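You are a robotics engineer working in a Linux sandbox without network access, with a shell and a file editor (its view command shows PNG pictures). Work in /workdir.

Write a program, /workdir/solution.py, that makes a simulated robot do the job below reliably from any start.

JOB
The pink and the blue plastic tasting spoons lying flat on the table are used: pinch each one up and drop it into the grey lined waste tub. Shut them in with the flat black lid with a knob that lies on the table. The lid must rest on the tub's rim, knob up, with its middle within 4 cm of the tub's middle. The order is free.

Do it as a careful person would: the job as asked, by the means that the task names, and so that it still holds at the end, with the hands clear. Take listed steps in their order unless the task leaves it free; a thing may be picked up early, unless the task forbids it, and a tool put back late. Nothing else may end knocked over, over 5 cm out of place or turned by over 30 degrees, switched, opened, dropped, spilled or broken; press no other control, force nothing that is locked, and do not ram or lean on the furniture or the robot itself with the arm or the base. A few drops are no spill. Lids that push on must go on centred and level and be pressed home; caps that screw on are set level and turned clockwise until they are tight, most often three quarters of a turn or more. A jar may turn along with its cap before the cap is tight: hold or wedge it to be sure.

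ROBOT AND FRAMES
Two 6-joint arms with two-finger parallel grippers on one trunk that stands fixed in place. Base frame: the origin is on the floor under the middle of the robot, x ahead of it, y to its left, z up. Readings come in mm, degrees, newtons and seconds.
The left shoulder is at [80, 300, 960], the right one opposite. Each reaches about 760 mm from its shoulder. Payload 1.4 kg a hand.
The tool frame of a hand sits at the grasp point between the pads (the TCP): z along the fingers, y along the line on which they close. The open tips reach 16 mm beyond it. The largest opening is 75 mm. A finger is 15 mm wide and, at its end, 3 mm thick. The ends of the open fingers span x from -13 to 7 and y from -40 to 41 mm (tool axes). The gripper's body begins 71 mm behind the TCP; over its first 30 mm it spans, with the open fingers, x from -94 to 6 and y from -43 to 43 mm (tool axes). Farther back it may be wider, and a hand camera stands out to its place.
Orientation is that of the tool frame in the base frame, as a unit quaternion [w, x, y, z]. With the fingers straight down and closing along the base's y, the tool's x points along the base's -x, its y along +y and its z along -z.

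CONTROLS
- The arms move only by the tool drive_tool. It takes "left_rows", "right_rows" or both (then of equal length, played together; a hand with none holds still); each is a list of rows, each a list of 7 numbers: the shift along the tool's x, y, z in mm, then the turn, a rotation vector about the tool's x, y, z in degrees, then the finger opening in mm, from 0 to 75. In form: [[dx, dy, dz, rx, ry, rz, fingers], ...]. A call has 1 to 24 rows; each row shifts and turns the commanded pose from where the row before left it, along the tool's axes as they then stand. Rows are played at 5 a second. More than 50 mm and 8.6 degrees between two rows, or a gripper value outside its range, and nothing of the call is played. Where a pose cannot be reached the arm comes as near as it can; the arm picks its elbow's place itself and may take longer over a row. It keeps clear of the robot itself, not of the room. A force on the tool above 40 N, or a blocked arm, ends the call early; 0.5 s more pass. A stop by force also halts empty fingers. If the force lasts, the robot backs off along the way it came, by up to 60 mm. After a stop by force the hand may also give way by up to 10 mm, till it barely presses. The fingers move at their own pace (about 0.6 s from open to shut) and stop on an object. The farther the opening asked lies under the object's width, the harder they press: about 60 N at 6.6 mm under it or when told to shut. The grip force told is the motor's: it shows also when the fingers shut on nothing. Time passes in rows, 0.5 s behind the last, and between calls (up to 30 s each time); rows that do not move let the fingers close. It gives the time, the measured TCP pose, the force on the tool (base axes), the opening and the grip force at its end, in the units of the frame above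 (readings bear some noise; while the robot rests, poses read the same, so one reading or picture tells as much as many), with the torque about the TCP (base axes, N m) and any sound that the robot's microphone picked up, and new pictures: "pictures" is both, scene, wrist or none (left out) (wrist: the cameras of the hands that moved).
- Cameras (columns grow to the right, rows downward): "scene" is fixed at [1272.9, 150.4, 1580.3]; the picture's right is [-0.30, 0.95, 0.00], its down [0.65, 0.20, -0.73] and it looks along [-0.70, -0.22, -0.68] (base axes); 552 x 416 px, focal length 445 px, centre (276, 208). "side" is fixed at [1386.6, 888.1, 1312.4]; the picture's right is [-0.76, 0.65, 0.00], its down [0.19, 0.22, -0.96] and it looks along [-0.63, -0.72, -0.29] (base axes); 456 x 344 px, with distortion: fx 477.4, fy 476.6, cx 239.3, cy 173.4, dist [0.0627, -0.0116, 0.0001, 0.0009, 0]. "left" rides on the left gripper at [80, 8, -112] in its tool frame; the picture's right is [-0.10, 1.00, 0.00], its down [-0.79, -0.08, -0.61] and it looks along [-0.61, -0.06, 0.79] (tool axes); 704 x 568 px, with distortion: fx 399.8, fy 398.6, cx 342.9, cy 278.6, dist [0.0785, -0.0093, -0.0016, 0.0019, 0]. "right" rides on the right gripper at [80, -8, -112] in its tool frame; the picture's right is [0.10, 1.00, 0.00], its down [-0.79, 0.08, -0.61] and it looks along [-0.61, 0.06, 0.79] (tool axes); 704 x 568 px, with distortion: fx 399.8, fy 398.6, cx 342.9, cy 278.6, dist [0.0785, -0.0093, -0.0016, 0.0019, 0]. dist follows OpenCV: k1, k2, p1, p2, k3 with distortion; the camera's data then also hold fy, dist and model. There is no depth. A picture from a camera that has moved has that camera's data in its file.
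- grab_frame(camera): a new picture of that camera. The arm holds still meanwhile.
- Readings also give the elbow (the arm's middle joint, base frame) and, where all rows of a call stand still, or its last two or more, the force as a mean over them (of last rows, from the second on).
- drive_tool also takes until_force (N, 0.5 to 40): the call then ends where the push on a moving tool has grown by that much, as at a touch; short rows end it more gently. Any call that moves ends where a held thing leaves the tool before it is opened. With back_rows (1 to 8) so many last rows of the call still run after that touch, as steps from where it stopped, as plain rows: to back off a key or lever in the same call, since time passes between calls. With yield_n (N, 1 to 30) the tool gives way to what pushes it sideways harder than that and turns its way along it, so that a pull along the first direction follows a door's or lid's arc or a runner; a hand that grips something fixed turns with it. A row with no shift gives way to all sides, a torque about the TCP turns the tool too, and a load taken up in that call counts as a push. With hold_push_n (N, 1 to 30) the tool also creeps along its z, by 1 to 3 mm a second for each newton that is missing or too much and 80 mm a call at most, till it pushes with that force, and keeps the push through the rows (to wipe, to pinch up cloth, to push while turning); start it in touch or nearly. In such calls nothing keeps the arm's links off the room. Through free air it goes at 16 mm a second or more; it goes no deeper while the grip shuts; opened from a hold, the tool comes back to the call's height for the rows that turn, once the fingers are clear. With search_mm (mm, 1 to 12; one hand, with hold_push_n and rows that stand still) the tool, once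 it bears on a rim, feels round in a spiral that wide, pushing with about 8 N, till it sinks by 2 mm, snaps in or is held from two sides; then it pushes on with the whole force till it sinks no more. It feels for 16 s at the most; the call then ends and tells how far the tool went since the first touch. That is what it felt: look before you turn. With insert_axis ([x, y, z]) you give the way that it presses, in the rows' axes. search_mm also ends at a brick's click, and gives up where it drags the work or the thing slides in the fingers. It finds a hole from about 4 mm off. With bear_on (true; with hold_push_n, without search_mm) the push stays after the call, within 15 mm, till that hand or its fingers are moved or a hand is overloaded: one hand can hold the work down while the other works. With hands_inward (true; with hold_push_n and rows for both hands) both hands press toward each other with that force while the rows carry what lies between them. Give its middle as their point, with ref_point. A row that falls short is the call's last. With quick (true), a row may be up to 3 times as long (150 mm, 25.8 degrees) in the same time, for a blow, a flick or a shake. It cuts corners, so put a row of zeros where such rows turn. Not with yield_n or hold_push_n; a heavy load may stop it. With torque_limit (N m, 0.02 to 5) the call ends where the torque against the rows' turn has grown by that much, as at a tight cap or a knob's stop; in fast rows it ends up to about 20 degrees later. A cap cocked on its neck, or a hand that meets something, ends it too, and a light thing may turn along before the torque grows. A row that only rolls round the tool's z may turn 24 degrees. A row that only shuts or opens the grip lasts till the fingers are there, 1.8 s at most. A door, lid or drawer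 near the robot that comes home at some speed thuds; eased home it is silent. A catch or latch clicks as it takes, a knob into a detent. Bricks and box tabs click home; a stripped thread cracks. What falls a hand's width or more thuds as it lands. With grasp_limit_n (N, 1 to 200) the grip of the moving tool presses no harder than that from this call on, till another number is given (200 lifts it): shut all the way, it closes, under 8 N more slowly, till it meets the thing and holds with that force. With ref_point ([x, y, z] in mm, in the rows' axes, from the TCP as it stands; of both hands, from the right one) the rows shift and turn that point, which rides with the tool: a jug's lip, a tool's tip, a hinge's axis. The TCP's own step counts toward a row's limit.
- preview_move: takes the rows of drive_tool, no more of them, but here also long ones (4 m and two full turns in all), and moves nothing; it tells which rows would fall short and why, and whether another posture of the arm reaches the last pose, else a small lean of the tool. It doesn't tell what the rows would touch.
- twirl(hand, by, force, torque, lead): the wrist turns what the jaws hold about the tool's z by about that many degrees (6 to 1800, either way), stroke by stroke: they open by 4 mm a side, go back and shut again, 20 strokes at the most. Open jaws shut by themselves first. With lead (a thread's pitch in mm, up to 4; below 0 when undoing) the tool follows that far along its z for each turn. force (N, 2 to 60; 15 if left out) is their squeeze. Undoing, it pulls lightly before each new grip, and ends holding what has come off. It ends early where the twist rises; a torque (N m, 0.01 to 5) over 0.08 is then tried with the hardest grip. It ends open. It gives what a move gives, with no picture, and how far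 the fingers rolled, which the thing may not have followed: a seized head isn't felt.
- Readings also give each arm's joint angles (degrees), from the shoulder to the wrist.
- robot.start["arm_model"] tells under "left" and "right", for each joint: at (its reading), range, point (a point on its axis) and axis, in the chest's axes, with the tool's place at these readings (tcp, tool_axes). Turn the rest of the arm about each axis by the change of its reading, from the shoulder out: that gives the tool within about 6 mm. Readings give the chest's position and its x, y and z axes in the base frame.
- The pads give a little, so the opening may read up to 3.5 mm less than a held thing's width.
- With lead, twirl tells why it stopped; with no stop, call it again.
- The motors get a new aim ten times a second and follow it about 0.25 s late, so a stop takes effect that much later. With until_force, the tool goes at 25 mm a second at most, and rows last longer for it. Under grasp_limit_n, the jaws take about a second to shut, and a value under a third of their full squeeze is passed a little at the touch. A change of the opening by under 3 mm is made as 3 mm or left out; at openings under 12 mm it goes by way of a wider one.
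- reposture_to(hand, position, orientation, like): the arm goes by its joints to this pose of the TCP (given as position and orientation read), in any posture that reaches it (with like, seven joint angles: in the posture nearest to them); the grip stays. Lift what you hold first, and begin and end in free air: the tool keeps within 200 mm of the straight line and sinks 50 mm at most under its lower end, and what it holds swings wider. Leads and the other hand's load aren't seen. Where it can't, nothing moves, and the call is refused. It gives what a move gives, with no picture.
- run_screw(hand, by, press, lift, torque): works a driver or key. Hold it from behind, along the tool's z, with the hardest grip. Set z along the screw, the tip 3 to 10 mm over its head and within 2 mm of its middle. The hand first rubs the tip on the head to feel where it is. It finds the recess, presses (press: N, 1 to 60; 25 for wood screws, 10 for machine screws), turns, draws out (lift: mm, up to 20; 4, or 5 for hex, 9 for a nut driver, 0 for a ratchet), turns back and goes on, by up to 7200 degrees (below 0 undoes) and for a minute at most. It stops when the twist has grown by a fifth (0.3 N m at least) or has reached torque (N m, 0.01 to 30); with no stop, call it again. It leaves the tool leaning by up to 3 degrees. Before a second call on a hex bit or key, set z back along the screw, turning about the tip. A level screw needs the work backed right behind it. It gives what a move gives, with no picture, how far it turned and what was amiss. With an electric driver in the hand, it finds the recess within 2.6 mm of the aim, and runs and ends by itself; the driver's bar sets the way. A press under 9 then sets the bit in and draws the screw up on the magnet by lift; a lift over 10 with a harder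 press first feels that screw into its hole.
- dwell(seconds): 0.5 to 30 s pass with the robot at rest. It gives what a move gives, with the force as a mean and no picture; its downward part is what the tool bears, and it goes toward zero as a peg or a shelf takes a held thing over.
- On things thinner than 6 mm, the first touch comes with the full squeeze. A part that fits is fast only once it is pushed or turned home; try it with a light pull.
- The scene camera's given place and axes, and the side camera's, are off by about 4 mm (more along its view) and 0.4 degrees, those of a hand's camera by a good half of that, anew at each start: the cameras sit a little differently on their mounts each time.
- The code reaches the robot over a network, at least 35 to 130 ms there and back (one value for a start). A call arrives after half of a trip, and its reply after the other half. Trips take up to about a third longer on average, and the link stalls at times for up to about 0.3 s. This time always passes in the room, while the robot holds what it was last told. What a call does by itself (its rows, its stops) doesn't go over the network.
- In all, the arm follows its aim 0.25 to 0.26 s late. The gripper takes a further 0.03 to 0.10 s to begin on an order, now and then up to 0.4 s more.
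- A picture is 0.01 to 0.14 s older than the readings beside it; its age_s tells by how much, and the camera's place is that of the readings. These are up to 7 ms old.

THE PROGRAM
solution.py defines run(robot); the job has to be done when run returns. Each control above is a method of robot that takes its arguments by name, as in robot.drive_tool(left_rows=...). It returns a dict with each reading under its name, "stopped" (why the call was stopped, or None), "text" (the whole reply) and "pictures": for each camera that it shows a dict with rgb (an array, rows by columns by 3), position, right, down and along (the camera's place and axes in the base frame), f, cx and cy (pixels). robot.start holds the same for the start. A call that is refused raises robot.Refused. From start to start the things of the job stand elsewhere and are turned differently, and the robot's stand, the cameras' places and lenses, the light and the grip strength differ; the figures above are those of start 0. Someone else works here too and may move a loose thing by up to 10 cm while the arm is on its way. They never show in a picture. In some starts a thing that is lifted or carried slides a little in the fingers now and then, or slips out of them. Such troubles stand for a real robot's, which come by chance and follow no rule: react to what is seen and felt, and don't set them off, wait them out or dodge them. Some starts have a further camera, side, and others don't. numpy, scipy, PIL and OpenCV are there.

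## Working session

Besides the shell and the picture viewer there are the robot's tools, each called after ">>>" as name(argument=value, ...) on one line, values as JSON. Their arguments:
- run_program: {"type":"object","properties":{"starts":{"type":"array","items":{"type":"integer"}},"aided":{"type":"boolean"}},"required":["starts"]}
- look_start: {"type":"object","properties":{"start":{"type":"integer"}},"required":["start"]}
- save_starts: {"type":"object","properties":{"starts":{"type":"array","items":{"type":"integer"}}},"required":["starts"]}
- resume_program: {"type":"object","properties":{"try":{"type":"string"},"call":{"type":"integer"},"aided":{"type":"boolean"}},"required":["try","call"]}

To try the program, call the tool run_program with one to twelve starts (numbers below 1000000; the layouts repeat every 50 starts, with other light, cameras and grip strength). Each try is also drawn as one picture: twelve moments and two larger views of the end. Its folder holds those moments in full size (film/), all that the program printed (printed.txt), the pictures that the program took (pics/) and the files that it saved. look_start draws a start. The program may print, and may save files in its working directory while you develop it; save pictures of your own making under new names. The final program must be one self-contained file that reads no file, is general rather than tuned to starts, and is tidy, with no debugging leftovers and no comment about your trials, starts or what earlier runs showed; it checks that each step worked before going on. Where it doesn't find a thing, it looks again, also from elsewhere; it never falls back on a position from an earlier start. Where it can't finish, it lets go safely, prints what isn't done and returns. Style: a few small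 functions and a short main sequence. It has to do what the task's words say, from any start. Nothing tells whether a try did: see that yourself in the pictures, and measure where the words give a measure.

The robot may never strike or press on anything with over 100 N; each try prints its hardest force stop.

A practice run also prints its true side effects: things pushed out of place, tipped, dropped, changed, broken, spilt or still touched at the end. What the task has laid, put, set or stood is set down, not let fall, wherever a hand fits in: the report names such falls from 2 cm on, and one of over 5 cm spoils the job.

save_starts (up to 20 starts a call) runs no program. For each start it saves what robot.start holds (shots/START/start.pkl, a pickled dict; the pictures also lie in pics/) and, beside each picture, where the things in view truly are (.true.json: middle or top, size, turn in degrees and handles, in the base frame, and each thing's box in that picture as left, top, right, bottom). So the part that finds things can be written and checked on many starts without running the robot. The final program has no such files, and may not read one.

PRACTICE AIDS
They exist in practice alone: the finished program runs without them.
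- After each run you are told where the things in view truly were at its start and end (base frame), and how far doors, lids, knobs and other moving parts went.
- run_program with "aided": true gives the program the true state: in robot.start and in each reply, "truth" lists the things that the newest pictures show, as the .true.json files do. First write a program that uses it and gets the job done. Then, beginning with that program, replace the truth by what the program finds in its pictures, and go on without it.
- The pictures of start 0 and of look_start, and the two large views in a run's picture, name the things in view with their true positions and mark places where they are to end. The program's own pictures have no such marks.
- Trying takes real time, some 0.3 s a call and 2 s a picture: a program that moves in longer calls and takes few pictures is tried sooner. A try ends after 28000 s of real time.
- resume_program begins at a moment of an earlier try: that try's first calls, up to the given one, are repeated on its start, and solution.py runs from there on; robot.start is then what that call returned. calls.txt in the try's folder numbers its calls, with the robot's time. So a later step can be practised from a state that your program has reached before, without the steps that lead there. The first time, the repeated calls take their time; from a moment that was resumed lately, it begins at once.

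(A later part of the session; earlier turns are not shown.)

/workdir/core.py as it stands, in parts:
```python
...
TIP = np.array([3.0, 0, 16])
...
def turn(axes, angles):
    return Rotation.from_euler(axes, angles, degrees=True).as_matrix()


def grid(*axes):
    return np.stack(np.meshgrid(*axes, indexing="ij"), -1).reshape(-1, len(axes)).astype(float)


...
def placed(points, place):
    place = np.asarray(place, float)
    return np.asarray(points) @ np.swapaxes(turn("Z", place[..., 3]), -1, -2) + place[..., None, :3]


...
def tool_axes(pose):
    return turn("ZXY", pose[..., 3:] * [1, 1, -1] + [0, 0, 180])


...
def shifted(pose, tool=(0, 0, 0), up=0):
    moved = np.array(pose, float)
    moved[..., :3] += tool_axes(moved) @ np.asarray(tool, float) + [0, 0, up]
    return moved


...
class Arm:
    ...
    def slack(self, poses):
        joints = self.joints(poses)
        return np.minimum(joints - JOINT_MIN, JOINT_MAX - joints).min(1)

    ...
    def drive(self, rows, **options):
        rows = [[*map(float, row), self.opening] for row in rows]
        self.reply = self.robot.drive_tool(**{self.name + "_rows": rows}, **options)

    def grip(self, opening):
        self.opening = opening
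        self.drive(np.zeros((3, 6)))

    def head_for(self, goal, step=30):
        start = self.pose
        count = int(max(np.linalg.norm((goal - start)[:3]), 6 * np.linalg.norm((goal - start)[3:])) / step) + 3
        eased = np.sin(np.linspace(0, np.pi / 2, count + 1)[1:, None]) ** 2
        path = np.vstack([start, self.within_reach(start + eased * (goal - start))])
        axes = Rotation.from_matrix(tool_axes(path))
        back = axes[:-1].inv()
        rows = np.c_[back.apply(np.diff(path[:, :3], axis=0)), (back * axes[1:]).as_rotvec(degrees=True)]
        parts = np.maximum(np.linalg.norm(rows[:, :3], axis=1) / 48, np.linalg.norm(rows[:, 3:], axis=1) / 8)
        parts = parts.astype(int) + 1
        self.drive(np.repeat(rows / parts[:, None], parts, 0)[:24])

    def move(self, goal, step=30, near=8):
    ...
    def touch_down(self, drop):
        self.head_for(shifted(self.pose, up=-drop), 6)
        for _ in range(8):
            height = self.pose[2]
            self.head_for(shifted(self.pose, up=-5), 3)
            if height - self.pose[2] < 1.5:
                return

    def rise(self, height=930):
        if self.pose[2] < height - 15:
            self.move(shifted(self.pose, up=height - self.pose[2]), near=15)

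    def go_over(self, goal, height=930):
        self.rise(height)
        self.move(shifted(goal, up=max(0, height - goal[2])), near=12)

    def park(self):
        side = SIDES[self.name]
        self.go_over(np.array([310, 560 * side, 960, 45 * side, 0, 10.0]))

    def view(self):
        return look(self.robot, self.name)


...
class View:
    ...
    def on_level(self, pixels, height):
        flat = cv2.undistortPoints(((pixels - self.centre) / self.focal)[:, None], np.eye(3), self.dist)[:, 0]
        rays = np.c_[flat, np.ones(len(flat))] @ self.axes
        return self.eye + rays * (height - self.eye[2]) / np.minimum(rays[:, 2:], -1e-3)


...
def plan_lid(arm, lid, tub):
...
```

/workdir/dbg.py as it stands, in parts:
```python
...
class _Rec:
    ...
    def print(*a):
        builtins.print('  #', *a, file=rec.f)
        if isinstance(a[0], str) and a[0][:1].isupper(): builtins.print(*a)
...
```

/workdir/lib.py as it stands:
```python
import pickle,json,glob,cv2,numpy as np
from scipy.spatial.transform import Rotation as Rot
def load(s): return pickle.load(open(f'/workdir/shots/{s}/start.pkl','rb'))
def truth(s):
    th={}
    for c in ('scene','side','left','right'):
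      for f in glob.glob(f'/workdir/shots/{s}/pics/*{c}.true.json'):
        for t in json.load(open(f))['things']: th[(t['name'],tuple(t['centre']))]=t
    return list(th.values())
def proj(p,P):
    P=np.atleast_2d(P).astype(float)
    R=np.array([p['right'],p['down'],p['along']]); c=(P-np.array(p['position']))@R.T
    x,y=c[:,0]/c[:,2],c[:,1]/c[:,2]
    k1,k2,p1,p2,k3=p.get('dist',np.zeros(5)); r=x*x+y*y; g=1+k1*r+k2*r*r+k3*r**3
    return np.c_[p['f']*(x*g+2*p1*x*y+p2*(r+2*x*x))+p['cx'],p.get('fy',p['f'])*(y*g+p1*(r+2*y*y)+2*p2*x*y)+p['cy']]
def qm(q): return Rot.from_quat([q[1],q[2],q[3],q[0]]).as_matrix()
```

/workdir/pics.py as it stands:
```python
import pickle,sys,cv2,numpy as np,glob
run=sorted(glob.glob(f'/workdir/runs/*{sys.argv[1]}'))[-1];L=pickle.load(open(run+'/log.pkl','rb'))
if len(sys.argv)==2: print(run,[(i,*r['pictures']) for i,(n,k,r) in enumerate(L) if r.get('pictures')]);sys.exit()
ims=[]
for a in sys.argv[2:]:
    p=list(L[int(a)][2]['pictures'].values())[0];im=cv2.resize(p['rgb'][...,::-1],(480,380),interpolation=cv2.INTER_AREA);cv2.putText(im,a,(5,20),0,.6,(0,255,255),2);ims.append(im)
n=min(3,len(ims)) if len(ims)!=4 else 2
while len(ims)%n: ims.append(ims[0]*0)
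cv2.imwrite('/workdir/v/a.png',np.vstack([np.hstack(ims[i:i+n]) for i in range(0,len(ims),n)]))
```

```bash
cd /workdir; cat > main2.py <<'E'


def true(robot, name):
    return [t for t in robot.grab_frame(camera='scene')['truth'] if name in t['name']]

def tl(robot, tag=''):
    l = true(robot, 'lid')[0]; print('Lid', tag, l['centre'], l['yaw'], l['tilt'], l['foot_top_z'])
    return np.r_[l['centre'][:2], l['foot_top_z'][0], l['yaw']]

def run(robot):
    L, R = Arm(robot, 'left'), Arm(robot, 'right')
    L.park(); R.park()
    t = true(robot, 'tub')[0]
    tub = np.r_[placed([[-5, 0, 0]], [*t['centre'][:2], 750, t['yaw']])[0], t['yaw']]
    lid = tl(robot)
    cost, pick, put = plan_lid(R, lid, tub)
    if cost > 8:
        d = (R.base - lid[:3]) * [1, 1, 0]; d /= np.linalg.norm(d)
        r = np.linalg.norm((R.base - lid[:3])[:2]) - 75
        pose = shifted(np.r_[lid[:3] + 75 * d + [0, 0, 18], np.degrees(np.arctan2(-d[1], -d[0])), 0, np.clip((r - 465) / 4, 0, 48)], -TIP)
        print('drag', pose, R.slack(pose[None]))
        R.opening = 0
        R.go_over(shifted(pose, (0, 0, -60)))
        R.move(shifted(pose, up=20), near=5)
        R.touch_down(18)
        for i in range(4):
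            R.head_for(R.pose + np.r_[22 * d, 0, 0, 0], 5)
            tl(robot, f"{R.pose} {R.reply['right_ft_force']}")
            R.head_for(shifted(R.pose, up=-10))
        R.move(shifted(R.pose, up=50))
        R.rise()
        lid = tl(robot)
        cost, pick, put = plan_lid(R, lid, tub)
    print('plan', cost, pick, put)
    if cost > 100: return
    R.opening = 75
    R.go_over(shifted(pick, (0, 0, -160)), 900)
    for back in (160, 100, 50):
        R.move(shifted(pick, (0, 0, -back)))
        R.view()
    R.move(pick, 12, near=4)
    R.view()
    R.grip(0)
    tl(robot, f'gripped {R.width}')
    R.view()
    R.move(shifted(pick, up=40), 10)
    tl(robot, f'lifted {R.width} {R.pose}')
    R.view()
    R.move(shifted(pick, up=put[2] - pick[2] + 50), 20)
    R.move(shifted(put, up=50), 20)
    tl(robot, f'over {R.width} {R.pose}')
    R.view()
    R.move(shifted(put, up=20), 10, near=4)
    R.touch_down(15)
    tl(robot, f'down {R.width} {R.pose}')
    R.grip(70)
    R.move(shifted(R.pose, (0, 0, -50), up=30))
    R.park()
    tl(robot, f'end tub {tub}')
E
cat core.py main2.py dbg.py > solution.py
```

```text
(no output)
```

>>> run_program(starts=[1,21,0,9], aided=true)

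```text
start 1: the program ran to its end; ended at 48 s after 37 calls; force stops 0; side effects: none; picture: runs/005_start1/film.png
truly, at the start (base frame, mm): tasting spoon middle [387.0, 193.0, 752.0], turned -111.0 degrees; lined waste tub middle [467.0, 2.0, 810.0], turned 0.0 degrees; tasting spoon middle [535.0, 318.0, 752.0], turned -54.0 degrees; chocolate hopper lid middle [473.0, -259.0, 774.0], turned 67.0 degrees; sundae bowl middle [440.0, -570.0, 773.0], turned -90.0 degrees; blue striped paper cup middle [655.0, 440.0, 786.0], turned 60.0 degrees; data lead plug middle [728.0, -265.0, 753.0], turned -165.0 degrees; pink striped paper cup middle [655.0, 540.0, 786.0], turned 10.0 degrees; data lead plug middle [756.0, -452.0, 753.0], turned -140.0 degrees; kitchen scale tare button middle [614.0, -645.0, 769.0], slid to -0.0 (shut 0.0, open 2.0); sundae bowl middle [440.0, -705.0, 773.0], turned -90.0 degrees; kitchen scale middle [700.0, -590.0, 759.0], turned -90.0 degrees
truly, at the end (base frame, mm): tasting spoon middle [387.0, 193.0, 752.0], turned -111.0 degrees; lined waste tub middle [467.0, 2.0, 810.0], turned 0.0 degrees; tasting spoon middle [535.0, 318.0, 752.0], turned -54.0 degrees; chocolate hopper lid middle [470.0, -2.0, 884.0], turned 88.0 degrees; sundae bowl middle [440.0, -570.0, 773.0], turned -90.0 degrees; sundae bowl middle [440.0, -705.0, 773.0], turned -90.0 degrees; kitchen scale tare button middle [614.0, -645.0, 769.0], slid to -0.0 (shut 0.0, open 2.0); pink striped paper cup middle [655.0, 540.0, 786.0], turned 10.0 degrees; blue striped paper cup middle [655.0, 440.0, 786.0], turned 60.0 degrees; measuring jug middle [470.0, -910.0, 822.0], turned -70.0 degrees; dial middle [630.0, -770.0, 798.0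], turned to 0.0 degrees (shut 0.0, open 355.0); kitchen timer middle [630.0, -770.0, 767.0], turned -90.0 degrees; kitchen scale middle [700.0, -590.0, 759.0], turned -90.0 degrees
truly, parts that move: kitchen scale tare button slides from 0 (shut) to 2 (open) mm: -0 at the start, -0 to -0 on the way, -0 at the end; dial turns from 0 (shut) to 355 (open) degrees: 0 at the start, 0 to 0 on the way, 0 at the end
Lid  [473.0, -259.0, 774.0] 67.0 0 [750.0, 799.0]
Lid gripped 31.8 [479.0, -259.0, 774.0] 66.0 0 [750.0, 799.0]
Lid lifted 31.8 [ 460.8 -267.3  827.5  -23.4   -0.3   19.5] [473.0, -260.0, 807.0] 66.0 1 [780.0, 835.0]
Lid over 31.8 [455.7  -9.4 945.4   0.2  -0.3  20.7] [467.0, -7.0, 923.0] 89.0 1 [896.0, 951.0]
Lid down 31.8 [459.1  -6.4 907.9  -0.3   1.3  21.6] [470.0, -2.0, 886.0] 89.0 2 [857.0, 915.0]
Lid end tub [462.   2. 750.   0.] [470.0, -2.0, 884.0] 88.0 3 [852.0, 916.0]

start 21: the program ran to its end; ended at 53 s after 41 calls; force stops 0; side effects: none; picture: runs/005_start21/film.png
truly, at the start (base frame, mm): tasting spoon middle [325.0, 124.0, 752.0], turned -143.0 degrees; lined waste tub middle [603.0, -7.0, 810.0], turned 45.0 degrees; tasting spoon middle [513.0, 182.0, 752.0], turned -81.0 degrees; chocolate hopper lid middle [736.0, -281.0, 774.0], turned -84.0 degrees; blue striped paper cup middle [329.0, 385.0, 786.0], turned 105.0 degrees; pink striped paper cup middle [258.0, 456.0, 786.0], turned 55.0 degrees; tasting spoon middle [397.0, 532.0, 752.0], turned -40.0 degrees; paper cup middle [187.0, 527.0, 786.0], turned 5.0 degrees; green striped paper cup middle [265.0, 605.0, 786.0], turned -155.0 degrees; small white ice cream cup middle [753.0, 449.0, 804.0], turned -100.0 degrees; paper cup middle [120.0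, 601.0, 786.0], turned -45.0 degrees; paper cup middle [198.0, 679.0, 786.0], turned 155.0 degrees
truly, at the end (base frame, mm): tasting spoon middle [325.0, 124.0, 752.0], turned -143.0 degrees; lined waste tub middle [599.0, 3.0, 810.0], turned 46.0 degrees; tasting spoon middle [513.0, 182.0, 752.0], turned -81.0 degrees; chocolate hopper lid middle [602.0, -14.0, 883.0], turned -45.0 degrees; green striped paper cup middle [265.0, 605.0, 786.0], turned -155.0 degrees; pink striped paper cup middle [258.0, 456.0, 786.0], turned 55.0 degrees; paper cup middle [187.0, 527.0, 786.0], turned 5.0 degrees; tasting spoon middle [397.0, 532.0, 752.0], turned -40.0 degrees; paper cup middle [198.0, 679.0, 786.0], turned 155.0 degrees; blue striped paper cup middle [329.0, 385.0, 786.0], turned 105.0 degrees; paper cup middle [120.0, 601.0, 786.0], turned -45.0 degrees
truly, parts that move: kitchen scale tare button slides from 0 (shut) to 2 (open) mm: -0 at the start, -0 to -0 on the way, -0 at the end
Lid  [736.0, -281.0, 774.0] -84.0 0 [750.0, 799.0]
Lid gripped 32.1 [737.0, -287.0, 774.0] -84.0 0 [750.0, 799.0]
Lid lifted 31.6 [ 737.  -268.9  837.5    5.8    0.4   48.7] [737.0, -286.0, 817.0] -84.0 3 [785.0, 849.0]
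Lid over 31.6 [587.9  -7.1 939.9  44.4  -1.2  46.5] [597.0, -25.0, 918.0] -46.0 1 [892.0, 945.0]
Lid down 31.6 [595.2   1.5 904.3  45.2  -0.2  49.2] [603.0, -14.0, 884.0] -45.0 3 [851.0, 916.0]
Lid end tub [599.5 -10.5 750.   45. ] [602.0, -14.0, 883.0] -45.0 3 [852.0, 915.0]

start 0: the program ran to its end; ended at 35 s after 26 calls; force stops 0; side effects: none; picture: runs/005_start0/film.png
truly, at the start (base frame, mm): tasting spoon middle [345.0, 124.0, 752.0], turned 44.0 degrees; lined waste tub middle [507.0, -75.0, 810.0], turned 45.0 degrees; tasting spoon middle [477.0, 272.0, 752.0], turned 26.0 degrees; chocolate hopper lid middle [771.0, -293.0, 774.0], turned -23.0 degrees; blue striped paper cup middle [364.0, 350.0, 786.0], turned 105.0 degrees; pink striped paper cup middle [293.0, 421.0, 786.0], turned 55.0 degrees; tasting spoon middle [433.0, 496.0, 752.0], turned -40.0 degrees; paper cup middle [223.0, 491.0, 786.0], turned 5.0 degrees; green striped paper cup middle [301.0, 569.0, 786.0], turned -155.0 degrees; paper cup middle [156.0, 566.0, 786.0], turned -45.0 degrees; small white ice cream cup middle [788.0, 414.0, 804.0], turned -100.0 degrees
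truly, at the end (base frame, mm): tasting spoon middle [345.0, 124.0, 752.0], turned 44.0 degrees; lined waste tub middle [507.0, -75.0, 810.0], turned 45.0 degrees; tasting spoon middle [477.0, 272.0, 752.0], turned 26.0 degrees; chocolate hopper lid middle [770.0, -293.0, 774.0], turned -22.0 degrees; green striped paper cup middle [301.0, 569.0, 786.0], turned -155.0 degrees; paper cup middle [223.0, 491.0, 786.0], turned 5.0 degrees; pink striped paper cup middle [293.0, 421.0, 786.0], turned 55.0 degrees; paper cup middle [156.0, 566.0, 786.0], turned -45.0 degrees; tasting spoon middle [433.0, 496.0, 752.0], turned -40.0 degrees; blue striped paper cup middle [364.0, 350.0, 786.0], turned 105.0 degrees; data lead plug middle [914.0, -97.0, 753.0], turned -120.0 degrees; sundae bowl middle [926.0, -516.0, 773.0], turned -45.0 degrees
Lid  [771.0, -293.0, 774.0] -23.0 0 [750.0, 799.0]
Lid [ 680.1 -292.1  786.4    0.7    0.2   45.5] [7.1, -0.7, 0.5] [771.0, -293.0, 774.0] -23.0 0 [750.0, 799.0]
Lid [ 663.4 -291.8  785.4    0.7    0.2   47.2] [5.7, -1.4, 2.2] [770.0, -293.0, 774.0] -22.0 0 [750.0, 799.0]
Lid [ 634.  -293.3  764.2    0.7    0.2   45.2] [7.2, 0.8, -0.3] [770.0, -293.0, 774.0] -22.0 0 [750.0, 799.0]
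Lid [ 619.8 -293.8  763.     0.7    0.1   47.2] [2.5, 0.4, 1.2] [770.0, -293.0, 774.0] -22.0 0 [750.0, 799.0]
Lid  [770.0, -293.0, 774.0] -22.0 0 [750.0, 799.0]

start 9: the program ran to its end; ended at 50 s after 39 calls; force stops 0; side effects: none; picture: runs/005_start9/film.png
truly, at the start (base frame, mm): tasting spoon middle [225.0, 126.0, 752.0], turned 9.0 degrees; lined waste tub middle [555.0, -22.0, 810.0], turned 45.0 degrees; tasting spoon middle [509.0, 176.0, 752.0], turned -171.0 degrees; chocolate hopper lid middle [754.0, -233.0, 774.0], turned 45.0 degrees; blue striped paper cup middle [293.0, 350.0, 786.0], turned 105.0 degrees; tasting spoon middle [362.0, 496.0, 752.0], turned -40.0 degrees; pink striped paper cup middle [223.0, 421.0, 786.0], turned 55.0 degrees; paper cup middle [152.0, 491.0, 786.0], turned 5.0 degrees; green striped paper cup middle [230.0, 569.0, 786.0], turned -155.0 degrees; small white ice cream cup middle [718.0, 414.0, 804.0], turned -100.0 degrees; paper cup middle [85.0, 566.0, 786.0], turned -45.0 degrees; paper cup middle [163.0, 643.0, 786.0], turned 155.0 degrees
truly, at the end (base frame, mm): tasting spoon middle [225.0, 126.0, 752.0], turned 9.0 degrees; lined waste tub middle [560.0, -8.0, 811.0], turned 33.0 degrees; tasting spoon middle [509.0, 176.0, 752.0], turned -171.0 degrees; chocolate hopper lid middle [718.0, -321.0, 774.0], turned 46.0 degrees; green striped paper cup middle [230.0, 569.0, 786.0], turned -155.0 degrees; tasting spoon middle [362.0, 496.0, 752.0], turned -40.0 degrees; pink striped paper cup middle [223.0, 421.0, 786.0], turned 55.0 degrees; paper cup middle [163.0, 643.0, 786.0], turned 155.0 degrees; paper cup middle [152.0, 491.0, 786.0], turned 5.0 degrees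; data lead plug middle [843.0, -97.0, 753.0], turned -120.0 degrees; blue striped paper cup middle [293.0, 350.0, 786.0], turned 105.0 degrees; serving tray middle [322.0, 746.0, 758.0], turned -43.0 degrees; paper cup middle [85.0, 566.0, 786.0], turned -45.0 degrees; sundae bowl middle [856.0, -516.0, 773.0], turned -45.0 degrees; data lead plug middle [996.0, -209.0, 753.0], turned -95.0 degrees; kitchen scale middle [1054.0, -346.0, 759.0], turned -45.0 degrees
Lid  [754.0, -233.0, 774.0] 45.0 0 [750.0, 799.0]
Lid [ 664.3 -240.   778.6    5.7    0.    42.4] [7.1, 0.5, 1.3] [722.0, -322.0, 774.0] 45.0 0 [750.0, 799.0]
Lid [ 649.3 -241.1  777.9    5.6    0.1   44.4] [8.9, 0.5, -0.3] [722.0, -322.0, 774.0] 45.0 0 [750.0, 799.0]
Lid [ 632.  -243.1  776.8    5.8    0.1   45.7] [7.3, 0.1, 2.1] [721.0, -322.0, 774.0] 45.0 0 [750.0, 799.0]
Lid [ 616.1 -245.4  775.9    5.6    0.    47.3] [4.0, 0.6, 3.6] [721.0, -322.0, 774.0] 46.0 0 [750.0, 799.0]
Lid  [718.0, -321.0, 774.0] 46.0 0 [750.0, 799.0]
EXC Traceback (most recent call last):
  File "solution.py", line 400, in run
    try: _run(rec)
         ~~~~^^^^^
  File "solution.py", line 350, in run
    R.move(shifted(pick, (0, 0, -back)))
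    ~~~~~~^^^^^^^^^^^^^^^^^^^^^^^^^^^^^^
  File "solution.py", line 148, in move
    raise Trouble(f"the {self.name} arm did not get to its goal")
<run_path>.Trouble: the right arm did not get to its goal
```

```bash
cd /workdir; cut -c1-150 runs/005_start1/trace.txt | grep -v grab_frame | tail -n +5 | head -24; tail -22 runs/005_start9/trace.txt | head -9| cut -c1-200; python3 pics.py 5_start21;python3 pics.py 5_start1
```

```text
  # Lid  [473.0, -259.0, 774.0] 67.0 0 [750.0, 799.0]
  # plan 0.22959058686313763 [ 461.8 -267.3  788.6  -23.     0.    20. ] [454.9 -10.  894.6   0.    0.   20. ]
7 t=13 r n=14 [ 409.2 -247.2  940.   -23.4    0.7   19.7] w=75.0 g=0 F=[-2.6, -1.8, -1.1] 
9 t=14 r n=5 [ 434.5 -251.5  887.8  -23.1    0.2   20.5] w=75.0 g=0 F=[-0.8, 0.7, 1.4] 
11 t=16 r n=4 [ 446.2 -262.2  835.9  -23.    -0.1   20.2] w=75.0 g=0 F=[0.2, 0.1, 2.0] 
13 t=18 r n=7 [ 456.  -267.5  791.7  -22.8   -0.3   19.4] w=75.0 g=0 F=[-6.4, 0.1, 4.6] 
14 t=19 r n=3 [ 459.1 -266.9  791.4  -22.5   -0.5   18.9] w=74.7 g=0 F=[-9.7, -1.1, 7.6] 
16 t=21 r n=3 [ 466.  -267.6  792.4  -22.6    0.1   20.3] w=31.8 g=58 F=[-4.1, 0.3, 7.1] 
  # Lid gripped 31.8 [479.0, -259.0, 774.0] 66.0 0 [750.0, 799.0]
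19 t=23 r n=6 [ 453.3 -268.4  803.1  -23.2   -1.2   17.9] w=31.8 g=58 F=[-2.3, 0.5, -3.4] 
20 t=25 r n=5 [ 460.8 -267.3  827.5  -23.4   -0.3   19.5] w=31.8 g=58 F=[-0.3, 0.3, -4.6] 
  # Lid lifted 31.8 [ 460.8 -267.3  827.5  -23.4   -0.3   19.5] [473.0, -260.0, 807.0] 66.0 1 [780.0, 835.0]
23 t=27 r n=8 [ 460.1 -266.6  943.8  -23.    -0.1   20. ] w=31.8 g=58 F=[5.6, 1.1, -3.1] 
24 t=31 r n=15 [456.4 -15.1 957.7  -0.   -0.2  21.4] w=31.8 g=58 F=[-10.3, -9.8, -5.7] 
25 t=32 r n=3 [455.7  -9.4 945.4   0.2  -0.3  20.7] w=31.8 g=58 F=[-7.8, -7.5, -5.2] 
  # Lid over 31.8 [455.7  -9.4 945.4   0.2  -0.3  20.7] [467.0, -7.0, 923.0] 89.0 1 [896.0, 951.0]
28 t=34 r n=6 [459.5  -5.1 911.3   0.2   0.4  20.7] w=31.8 g=58 F=[2.7, 0.8, -0.6] 
29 t=35 r n=3 [456.5  -8.3 912.6  -0.3   0.4  20.1] w=31.8 g=58 F=[0.7, 1.9, -2.1] 
30 t=37 r n=5 [458.9  -5.9 908.6  -0.2   1.2  21.3] w=31.8 g=58 F=[6.4, 4.6, 1.4] 
31 t=38 r n=4 [459.1  -6.4 907.9  -0.3   1.3  21.6] w=31.8 g=58 F=[2.0, 2.5, 2.3] 
  # Lid down 31.8 [459.1  -6.4 907.9  -0.3   1.3  21.6] [470.0, -2.0, 886.0] 89.0 2 [857.0, 915.0]
33 t=40 r n=3 [459.2  -5.9 908.2  -0.2   1.3  21.7] w=69.6 g=0 F=[-0.4, 0.9, 0.0] 
34 t=42 r n=5 [436.8 -11.8 976.2  -0.1   0.1  19.5] w=69.6 g=0 F=[-5.3, -5.4, -4.1] 
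35 t=43 r n=3 [441.6  -5.3 984.6  -0.4   1.5  21.6] w=69.6 g=0 F=[8.6, 7.8, 4.4] 
  # plan 4.924418397584769 [ 702.7 -322.9  786.7  -44.     0.    52. ] [553.1 -40.9 892.7  45.    0.   52. ]
30 t=42 r n=12 [ 614.1 -236.3  915.1  -43.8    1.2   52.3] w=74.9 g=0 F=[-7.0, -3.9, -2.0] 
31 t=43 r n=3 [ 613.2 -235.3  903.9  -44.     0.5   52.4] w=74.9 g=0 F=[1.3, 0.1, 1.1] 
32 t=44 r n=3 [ 611.8 -235.7  884.7  -44.    -0.5   52. ] w=74.9 g=0 F=[-8.1, -3.1, 0.3] 
33 grab_frame right
34 t=46 r n=4 [ 644.1 -262.6  851.4  -43.8   -0.1   51.9] w=74.9 g=0 F=[-9.1, -0.6, 1.8] 
35 grab_frame right
36 t=47 r n=4 [ 686.7 -301.1  841.3  -44.4    3.1   54.2] w=74.9 g=0 F=[-2.7, -2.1, 4.5] 
37 t=48 r n=3 [ 665.5 -297.7  794.7  -44.1   -2.2   50.7] w=74.9 g=0 F=[-9.9, -2.6, 1.5] 
/workdir/runs/005_start21 [(0, 'scene', 'right', 'left', 'side'), (5, 'scene'), (6, 'scene'), (9, 'right'), (11, 'right'), (13, 'right'), (18, 'right'), (20, 'scene'), (21, 'right'), (26, 'scene'), (27, 'right'), (30, 'scene'), (31, 'right'), (36, 'scene'), (41, 'scene')]
/workdir/runs/005_start1 [(0, 'scene', 'right', 'left', 'side'), (5, 'scene'), (6, 'scene'), (8, 'right'), (10, 'right'), (12, 'right'), (15, 'right'), (17, 'scene'), (18, 'right'), (21, 'scene'), (22, 'right'), (26, 'scene'), (27, 'right'), (32, 'scene'), (37, 'scene')]
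```

```bash
cd /workdir; python3 pics.py 5_start21 9 11 18 21 31 41; cp v/a.png v/b.png; python3 pics.py 5_start1 8 15 37; python3 -c "
import cv2,numpy as np
cv2.imwrite('v/a.png',np.vstack([cv2.imread('v/b.png'),cv2.imread('v/a.png')]))"
```

```text
(no output)
```

View /workdir/v/a.png

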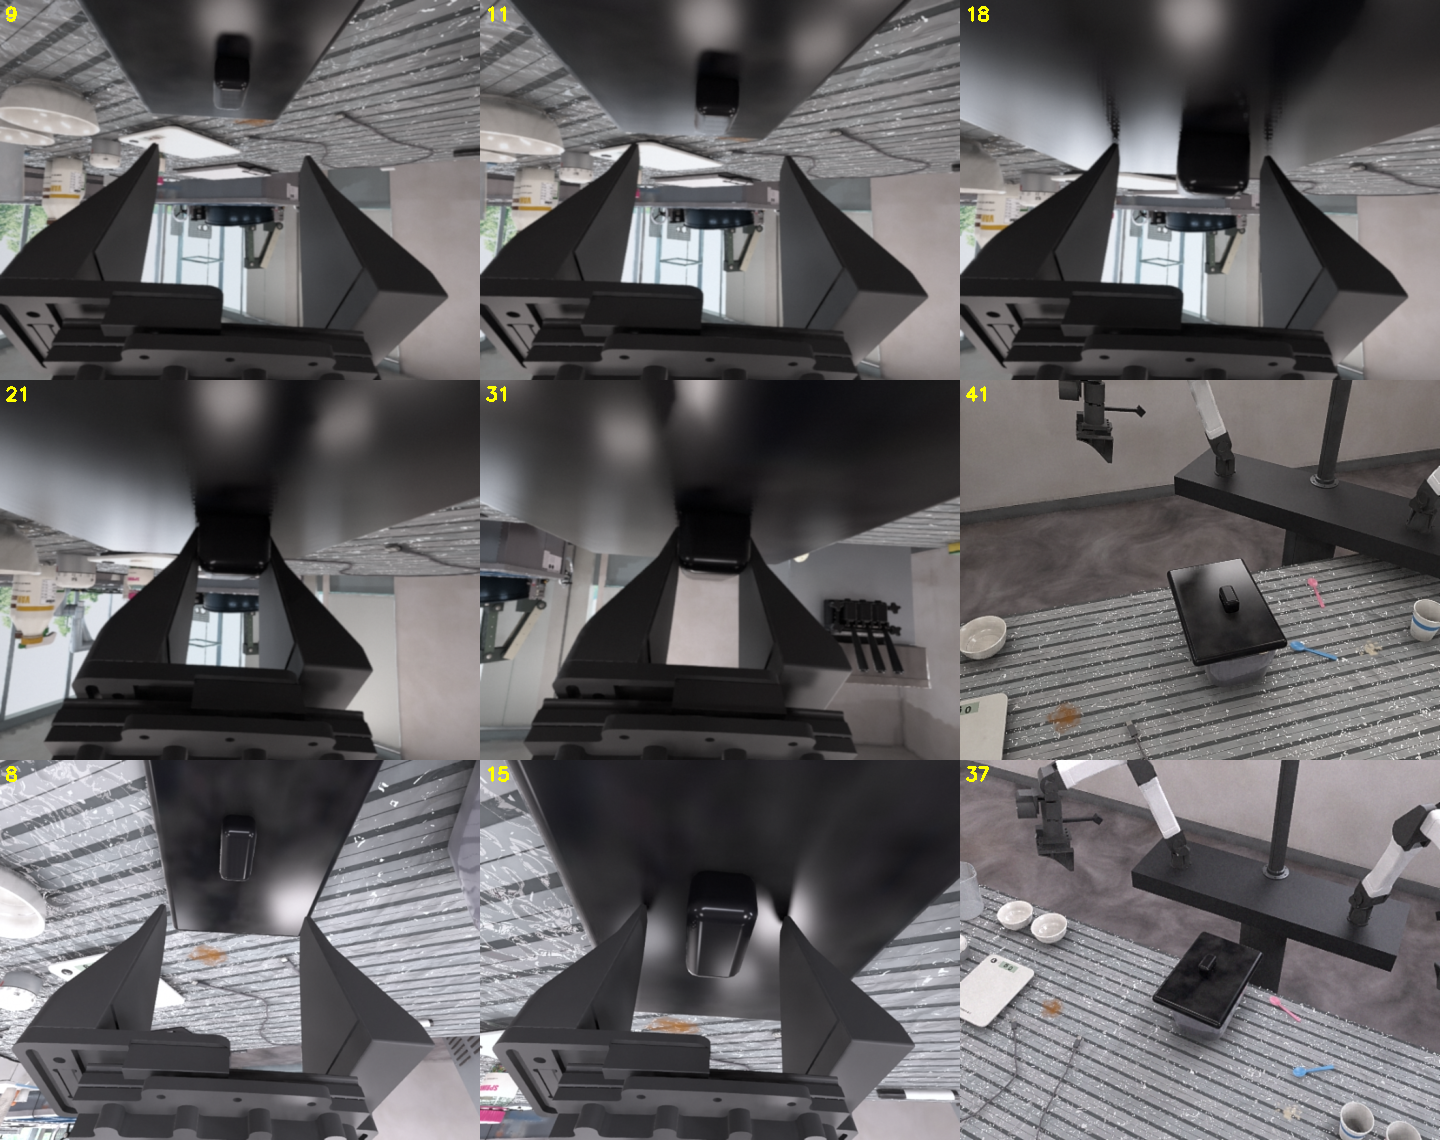

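```bash
cd /workdir; python3 - <<'E'
s=open('main2.py').read()
s=s[:s.index('def run')]+'''def run(robot):
    R = Arm(robot, 'right')
    for opening, lean, press in ((0, 40, 10), (0, 40, 22), (40, 40, 12), (0, 20, 12), (30, 5, 12)):
        lid = tl(robot, f'--- {opening} {lean} {press}')
        d = (R.base - lid[:3]) * [1, 1, 0]; d /= np.linalg.norm(d)
        pose = shifted(np.r_[lid[:3] + 62 * d + [0, 0, 20], np.degrees(np.arctan2(-d[1], -d[0])), 0, lean], -TIP)
        R.opening = opening
        R.move(shifted(pose, up=70))
        R.move(shifted(pose, up=20), near=5)
        R.touch_down(18)
        axis = list(map(float, -tool_axes(R.pose)[2]))
        R.drive(np.zeros((14, 6)), hold_push_n=press, insert_axis=axis)
        tl(robot, f"{R.pose} {R.reply['right_ft_force']}")
        R.drive(np.tile(np.r_[4 * d @ tool_axes(pose), 0, 0, 0], (10, 1)), hold_push_n=press, insert_axis=axis)
        tl(robot, f"{R.pose} {R.reply['right_ft_force']}")
        R.drive(np.zeros((10, 6)), hold_push_n=2, insert_axis=axis)
        R.move(shifted(pose, up=70))
'''
open('main3.py','w').write(s)
E
cat core.py main3.py dbg.py > solution.py
```

```text
(no output)
```

>>> run_program(starts=[4], aided=true)

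```text
start 4: the program ran to its end; ended at 69 s after 46 calls; force stops 0; side effects: none; picture: runs/006_start4/film.png
truly, at the start (base frame, mm): tasting spoon middle [202.0, 171.0, 752.0], turned 24.0 degrees; lined waste tub middle [533.0, 109.0, 810.0], turned 45.0 degrees; tasting spoon middle [438.0, 204.0, 752.0], turned 32.0 degrees; chocolate hopper lid middle [660.0, -233.0, 774.0], turned -67.0 degrees; blue striped paper cup middle [258.0, 385.0, 786.0], turned 105.0 degrees; tasting spoon middle [327.0, 532.0, 752.0], turned -40.0 degrees; pink striped paper cup middle [187.0, 456.0, 786.0], turned 55.0 degrees; small white ice cream cup middle [682.0, 449.0, 804.0], turned -100.0 degrees; paper cup middle [117.0, 527.0, 786.0], turned 5.0 degrees; green striped paper cup middle [194.0, 605.0, 786.0], turned -155.0 degrees
truly, at the end (base frame, mm): tasting spoon middle [202.0, 171.0, 752.0], turned 24.0 degrees; lined waste tub middle [533.0, 109.0, 810.0], turned 45.0 degrees; tasting spoon middle [438.0, 204.0, 752.0], turned 32.0 degrees; chocolate hopper lid middle [729.0, -222.0, 774.0], turned -68.0 degrees; blue striped paper cup middle [258.0, 385.0, 786.0], turned 105.0 degrees; tasting spoon middle [327.0, 532.0, 752.0], turned -40.0 degrees; pink striped paper cup middle [187.0, 456.0, 786.0], turned 55.0 degrees; data lead plug middle [808.0, -62.0, 753.0], turned -120.0 degrees; small white ice cream cup middle [682.0, 449.0, 804.0], turned -100.0 degrees; sundae bowl middle [820.0, -481.0, 773.0], turned -45.0 degrees; paper cup middle [117.0, 527.0, 786.0], turned 5.0 degrees; green striped paper cup middle [194.0, 605.0, 786.0], turned -155.0 degrees; data lead plug middle [960.0, -173.0, 753.0], turned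 -95.0 degrees; kitchen scale middle [1018.0, -311.0, 759.0], turned -45.0 degrees; kitchen scale tare button middle [996.0, -411.0, 769.0], slid to -0.0 (shut 0.0, open 2.0)
truly, parts that move: kitchen scale tare button slides from 0 (shut) to 2 (open) mm: -0 at the start, -0 to -0 on the way, -0 at the end
Lid --- 0 40 10 [660.0, -233.0, 774.0] -67.0 0 [750.0, 799.0]
Lid [ 621.  -237.1  782.8    6.4   -0.1   48.2] [-2.9, 0.1, 7.0] [673.0, -232.0, 774.0] -67.0 0 [750.0, 799.0]
Lid [ 619.6 -237.5  787.     6.4   -0.    58.3] [0.2, 0.6, -0.4] [673.0, -232.0, 774.0] -67.0 0 [750.0, 799.0]
Lid --- 0 40 22 [668.0, -233.0, 774.0] -67.0 0 [750.0, 799.0]
Lid [ 660.1 -234.4  779.3    5.8   -0.3   55.7] [-6.1, -1.0, 14.7] [696.0, -227.0, 774.0] -67.0 0 [750.0, 799.0]
Lid [ 660.5 -236.7  790.2    5.4   -0.3   65.5] [-2.5, -1.7, 2.1] [696.0, -227.0, 774.0] -67.0 0 [750.0, 799.0]
Lid --- 40 40 12 [695.0, -228.0, 774.0] -67.0 0 [750.0, 799.0]
Lid [ 664.6 -229.1  783.5    6.8    0.4   50.3] [-3.9, -0.6, 7.7] [707.0, -226.0, 774.0] -68.0 0 [750.0, 799.0]
Lid [ 663.4 -229.3  787.3    6.6    0.8   60.5] [0.3, -0.2, 0.2] [710.0, -225.0, 774.0] -68.0 0 [750.0, 799.0]
Lid --- 0 20 12 [710.0, -224.0, 774.0] -68.0 0 [750.0, 799.0]
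EXC Traceback (most recent call last):
  File "solution.py", line 367, in run
    try: _run(rec)
         ~~~~^^^^^
  File "solution.py", line 329, in run
    R.move(shifted(pose, up=20), near=5)
    ~~~~~~^^^^^^^^^^^^^^^^^^^^^^^^^^^^^^
  File "solution.py", line 148, in move
    raise Trouble(f"the {self.name} arm did not get to its goal")
<run_path>.Trouble: the right arm did not get to its goal
```

```bash
cd /workdir; cat > t12.py <<'E'
from lib import *
from core import *
L=pickle.load(open('runs/005_start1/log.pkl','rb'))
ims=[]
for p in (L[8][2]['pictures']['right'],load(3)['pictures']['right']):
    im=(255*(p['rgb'][...,::-1]/255)**.55).astype(np.uint8)[:330,100:620]
    ims.append(cv2.resize(im,None,fx=1.5,fy=1.5,interpolation=cv2.INTER_CUBIC))
cv2.imwrite('v/a.png',np.hstack(ims))
E
python3 t12.py
```

```text
(no output)
```

View /workdir/v/a.png

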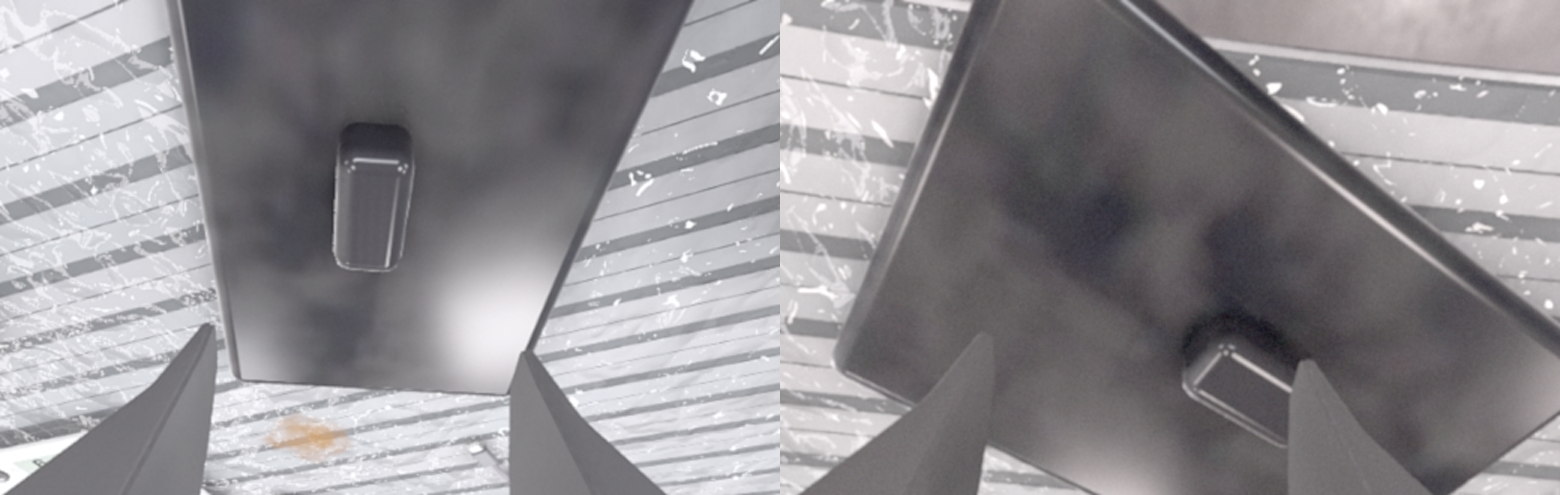

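```bash
cd /workdir; cat > t13.py <<'E'
from lib import *
from core import *
from scipy.optimize import least_squares
np.set_printoptions(precision=1,suppress=True,linewidth=220)
L=pickle.load(open('runs/005_start1/log.pkl','rb'))
v=View(L[8][2]['pictures']['right']);e0,a0=v.eye.copy(),v.axes.copy()
def bp(pts,z): return (v.on_level(np.array(pts)/1.5+[100,0],750+z)-[473,-259,750])@turn('Z',67)
def res(x):
    v.eye=e0+x[:3];v.axes=a0@turn('XYZ',x[3:]).T
    return np.r_[bp([(170,0),(231,370)],12)[:,0]+96.5,bp([(240,381),(506,394)],17)[:,1]+143,bp([(690,0),(528,345)],14)[:,0]-96,x[:3]/15,x[3:]/4]
r=least_squares(res,np.zeros(6));print(r.x,res(r.x))
print(bp([(375,123)],19),bp([(375,162),(366,270)],47.5),bp([(335,190),(413,195)],43))
class Rb: pass
rb=Rb();rb.start=load(0);R=Arm(rb,'right')
for bank in (0,10,20,30,40):
  o=[]
  for yaw in (-30,-15,0,15,30,45,60):
    r,lean,b=grid(np.arange(600,800,3),np.arange(20,85,2),[-bank,bank]).T
    P=shifted(np.c_[60+r,0*r-300,0*r+789,0*r+yaw,b,lean],-TIP)
    ok=(R.slack(P)>3)&(shifted(P,[86,-8,-120])[:,2]>770+16)
    i=np.argmax(r*ok);o.append(f'{yaw}: {r[i]:.0f} (lean {lean[i]:.0f})')
  print(bank,*o)
E
python3 t13.py
```

```text
[-11.3  -6.1   6.    2.    2.1  -0.4] [ 0.1 -0.  -0.1  0.  -0.  -0.1 -0.8 -0.4  0.4  0.5  0.5 -0.1]
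[[-15.8  43.4  19. ]] [[-16.1  43.4  47.5]
 [-15.  -12.4  47.5]] [[-31.7  26.5  43. ]
 [  2.2  26.7  43. ]]
0 -30: 699 (lean 58) -15: 717 (lean 58) 0: 723 (lean 58) 15: 717 (lean 58) 30: 699 (lean 58) 45: 666 (lean 58) 60: 618 (lean 58)
10 -30: 714 (lean 58) -15: 726 (lean 58) 0: 729 (lean 60) 15: 732 (lean 60) 30: 720 (lean 60) 45: 693 (lean 60) 60: 654 (lean 60)
20 -30: 729 (lean 58) -15: 732 (lean 58) 0: 729 (lean 60) 15: 738 (lean 60) 30: 735 (lean 60) 45: 717 (lean 60) 60: 681 (lean 58)
30 -30: 744 (lean 58) -15: 738 (lean 58) 0: 726 (lean 60) 15: 744 (lean 60) 30: 747 (lean 60) 45: 735 (lean 60) 60: 708 (lean 56)
40 -30: 750 (lean 56) -15: 738 (lean 56) 0: 732 (lean 62) 15: 753 (lean 62) 30: 759 (lean 62) 45: 753 (lean 62) 60: 732 (lean 52)
```

```bash
cd /workdir; python3 - <<'E'
s=open('core.py').read()
s=s.replace('''    def head_for(self, goal, step=30):
        start = self.pose
''','''    def head_for(self, goal, step=30, start=None):
        start = self.pose if start is None else start
''')
open('core.py','w').write(s)
s=open('main2.py').read()
s=s[:s.index('def run')]+'''def run(robot):
    R = Arm(robot, 'right')
    for opening, lean, press in ((0, 35, 6), (30, 30, 10)):
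        lid = tl(robot, f'--- {opening} {lean} {press}')
        d = (R.base - lid[:3]) * [1, 1, 0]; d /= np.linalg.norm(d)
        pose = shifted(np.r_[lid[:3] + 70 * d + [0, 0, 20], np.degrees(np.arctan2(-d[1], -d[0])), 0, lean], -TIP)
        R.opening = opening
        R.move(shifted(pose, up=70))
        R.move(shifted(pose, up=20), near=5)
        R.touch_down(18)
        aim = shifted(R.pose, up=-8)
        for i in range(10):
            err = pose + np.r_[d * min(i, 6) * 8, 0, 0, 0] - R.pose
            err[2] = np.clip(2 * (R.reply['right_ft_force'][2] - press), -8, 8)
            new = aim + np.clip(err, -12, 12)
            R.head_for(new, 8, aim); aim = new
            tl(robot, f"{R.pose[[0,2,5]]} {(aim - R.pose)[[0,2,5]]} {R.reply['right_ft_force']}")
        R.head_for(shifted(R.pose, up=5), 10, aim)
        tl(robot, f"{R.pose}")
        R.move(shifted(R.pose, up=70))
'''
open('main3.py','w').write(s)
E
cat core.py main3.py dbg.py > solution.py
```

```text
(no output)
```

>>> run_program(starts=[21], aided=true)

```text
start 21: the program ran to its end; ended at 55 s after 59 calls; force stops 0; side effects: none; picture: runs/007_start21/film.png
truly, at the start (base frame, mm): tasting spoon middle [325.0, 124.0, 752.0], turned -143.0 degrees; lined waste tub middle [603.0, -7.0, 810.0], turned 45.0 degrees; tasting spoon middle [513.0, 182.0, 752.0], turned -81.0 degrees; chocolate hopper lid middle [736.0, -281.0, 774.0], turned -84.0 degrees; blue striped paper cup middle [329.0, 385.0, 786.0], turned 105.0 degrees; pink striped paper cup middle [258.0, 456.0, 786.0], turned 55.0 degrees; tasting spoon middle [397.0, 532.0, 752.0], turned -40.0 degrees; paper cup middle [187.0, 527.0, 786.0], turned 5.0 degrees; green striped paper cup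 middle [265.0, 605.0, 786.0], turned -155.0 degrees; small white ice cream cup middle [753.0, 449.0, 804.0], turned -100.0 degrees; paper cup middle [120.0, 601.0, 786.0], turned -45.0 degrees; paper cup middle [198.0, 679.0, 786.0], turned 155.0 degrees
truly, at the end (base frame, mm): tasting spoon middle [325.0, 124.0, 752.0], turned -143.0 degrees; lined waste tub middle [603.0, -7.0, 810.0], turned 45.0 degrees; tasting spoon middle [513.0, 182.0, 752.0], turned -81.0 degrees; chocolate hopper lid middle [675.0, -282.0, 774.0], turned -85.0 degrees; blue striped paper cup middle [329.0, 385.0, 786.0], turned 105.0 degrees; pink striped paper cup middle [258.0, 456.0, 786.0], turned 55.0 degrees; tasting spoon middle [397.0, 532.0, 752.0], turned -40.0 degrees; paper cup middle [187.0, 527.0, 786.0], turned 5.0 degrees; green striped paper cup middle [265.0, 605.0, 786.0], turned -155.0 degrees; sundae bowl middle [891.0, -481.0, 773.0], turned -45.0 degrees; data lead plug middle [878.0, -62.0, 753.0], turned -120.0 degrees; small white ice cream cup middle [753.0, 449.0, 804.0], turned -100.0 degrees; paper cup middle [120.0, 601.0, 786.0], turned -45.0 degrees; paper cup middle [198.0, 679.0, 786.0], turned 155.0 degrees
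truly, parts that move: kitchen scale tare button slides from 0 (shut) to 2 (open) mm: -0 at the start, -0 to -0 on the way, -0 at the end
Lid --- 0 35 6 [736.0, -281.0, 774.0] -84.0 0 [750.0, 799.0]
Lid [661.7 791.5  35.4] [ -2.4 -11.8  -0.4] [-4.4, -0.1, 5.1] [737.0, -281.0, 774.0] -84.0 0 [750.0, 799.0]
Lid [661.1 791.5  37.1] [-12.2 -13.6  -2.5] [0.8, -0.5, 4.2] [737.0, -281.0, 774.0] -84.0 0 [750.0, 799.0]
Lid [660.3 791.8  38.1] [-23.4 -17.5  -5.5] [9.8, 0.6, 2.8] [737.0, -281.0, 774.0] -84.0 0 [750.0, 799.0]
Lid [655.4 790.9  36.7] [-30.5 -23.   -7.3] [2.2, 0.0, 3.0] [734.0, -281.0, 774.0] -84.0 0 [750.0, 799.0]
Lid [651.4 790.8  36.5] [-38.5 -28.9  -8.7] [7.1, 0.3, 3.9] [731.0, -281.0, 774.0] -84.0 0 [750.0, 799.0]
Lid [643.6 790.2  36. ] [-42.7 -32.5  -9.7] [7.5, 0.6, 4.3] [724.0, -281.0, 774.0] -85.0 0 [750.0, 799.0]
Lid [635.5 789.6  35.9] [-46.6 -35.3 -10.6] [5.9, -0.3, 4.7] [718.0, -281.0, 774.0] -85.0 0 [750.0, 799.0]
Lid [627.3 789.4  36. ] [-50.4 -37.7 -11.6] [9.4, 0.6, 5.9] [710.0, -281.0, 774.0] -85.0 0 [750.0, 799.0]
Lid [617.  789.3  35.2] [-52.1 -37.8 -11.8] [6.4, 0.1, 5.3] [700.0, -281.0, 774.0] -85.0 0 [750.0, 799.0]
Lid [613.9 788.7  35.3] [-54.6 -38.6 -12.1] [5.5, -0.2, 6.7] [698.0, -281.0, 774.0] -85.0 0 [750.0, 799.0]
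Lid [ 614.6 -283.7  792.2    1.8    0.3   35.2] [697.0, -281.0, 774.0] -85.0 0 [750.0, 799.0]
Lid --- 30 30 10 [697.0, -281.0, 774.0] -85.0 0 [750.0, 799.0]
Lid [626.8 791.3  31.1] [ -5.2 -15.2  -1.1] [2.0, 0.8, 9.4] [701.0, -281.0, 774.0] -85.0 0 [750.0, 799.0]
Lid [625.7 791.8  32.8] [-16.1 -16.9  -3.9] [4.4, -0.9, 4.6] [701.0, -281.0, 774.0] -85.0 0 [750.0, 799.0]
Lid [625.2 791.3  32.9] [-27.6 -24.4  -6.8] [5.3, 0.7, 4.6] [701.0, -281.0, 774.0] -85.0 0 [750.0, 799.0]
Lid [623.1 790.4  32.3] [-37.5 -31.5  -9.1] [-3.0, 0.4, 5.4] [699.0, -281.0, 774.0] -85.0 0 [750.0, 799.0]
Lid [622.2 790.   32.4] [-48.6 -39.1 -11.5] [3.8, -0.1, 7.1] [699.0, -281.0, 774.0] -85.0 0 [750.0, 799.0]
Lid [621.  789.4  32.5] [-59.4 -44.3 -14. ] [6.2, 0.1, 6.8] [699.0, -281.0, 774.0] -85.0 0 [750.0, 799.0]
Lid [620.4 789.1  32.5] [-70.8 -50.4 -16.5] [8.8, 0.8, 7.0] [699.0, -281.0, 774.0] -85.0 0 [750.0, 799.0]
Lid [615.2 788.4  31.2] [-77.6 -55.7 -17.7] [5.8, 0.7, 10.2] [694.0, -281.0, 774.0] -85.0 0 [750.0, 799.0]
Lid [606.6 788.3  30.7] [-81.  -55.2 -18.5] [7.1, 0.5, 9.9] [686.0, -281.0, 774.0] -85.0 0 [750.0, 799.0]
Lid [596.4 788.3  30.3] [-82.8 -55.4 -18.7] [8.6, 0.8, 10.2] [676.0, -282.0, 774.0] -85.0 0 [750.0, 799.0]
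Lid [ 599.3 -284.2  792.5    1.6   -0.1   31.3] [675.0, -282.0, 774.0] -85.0 0 [750.0, 799.0]
```

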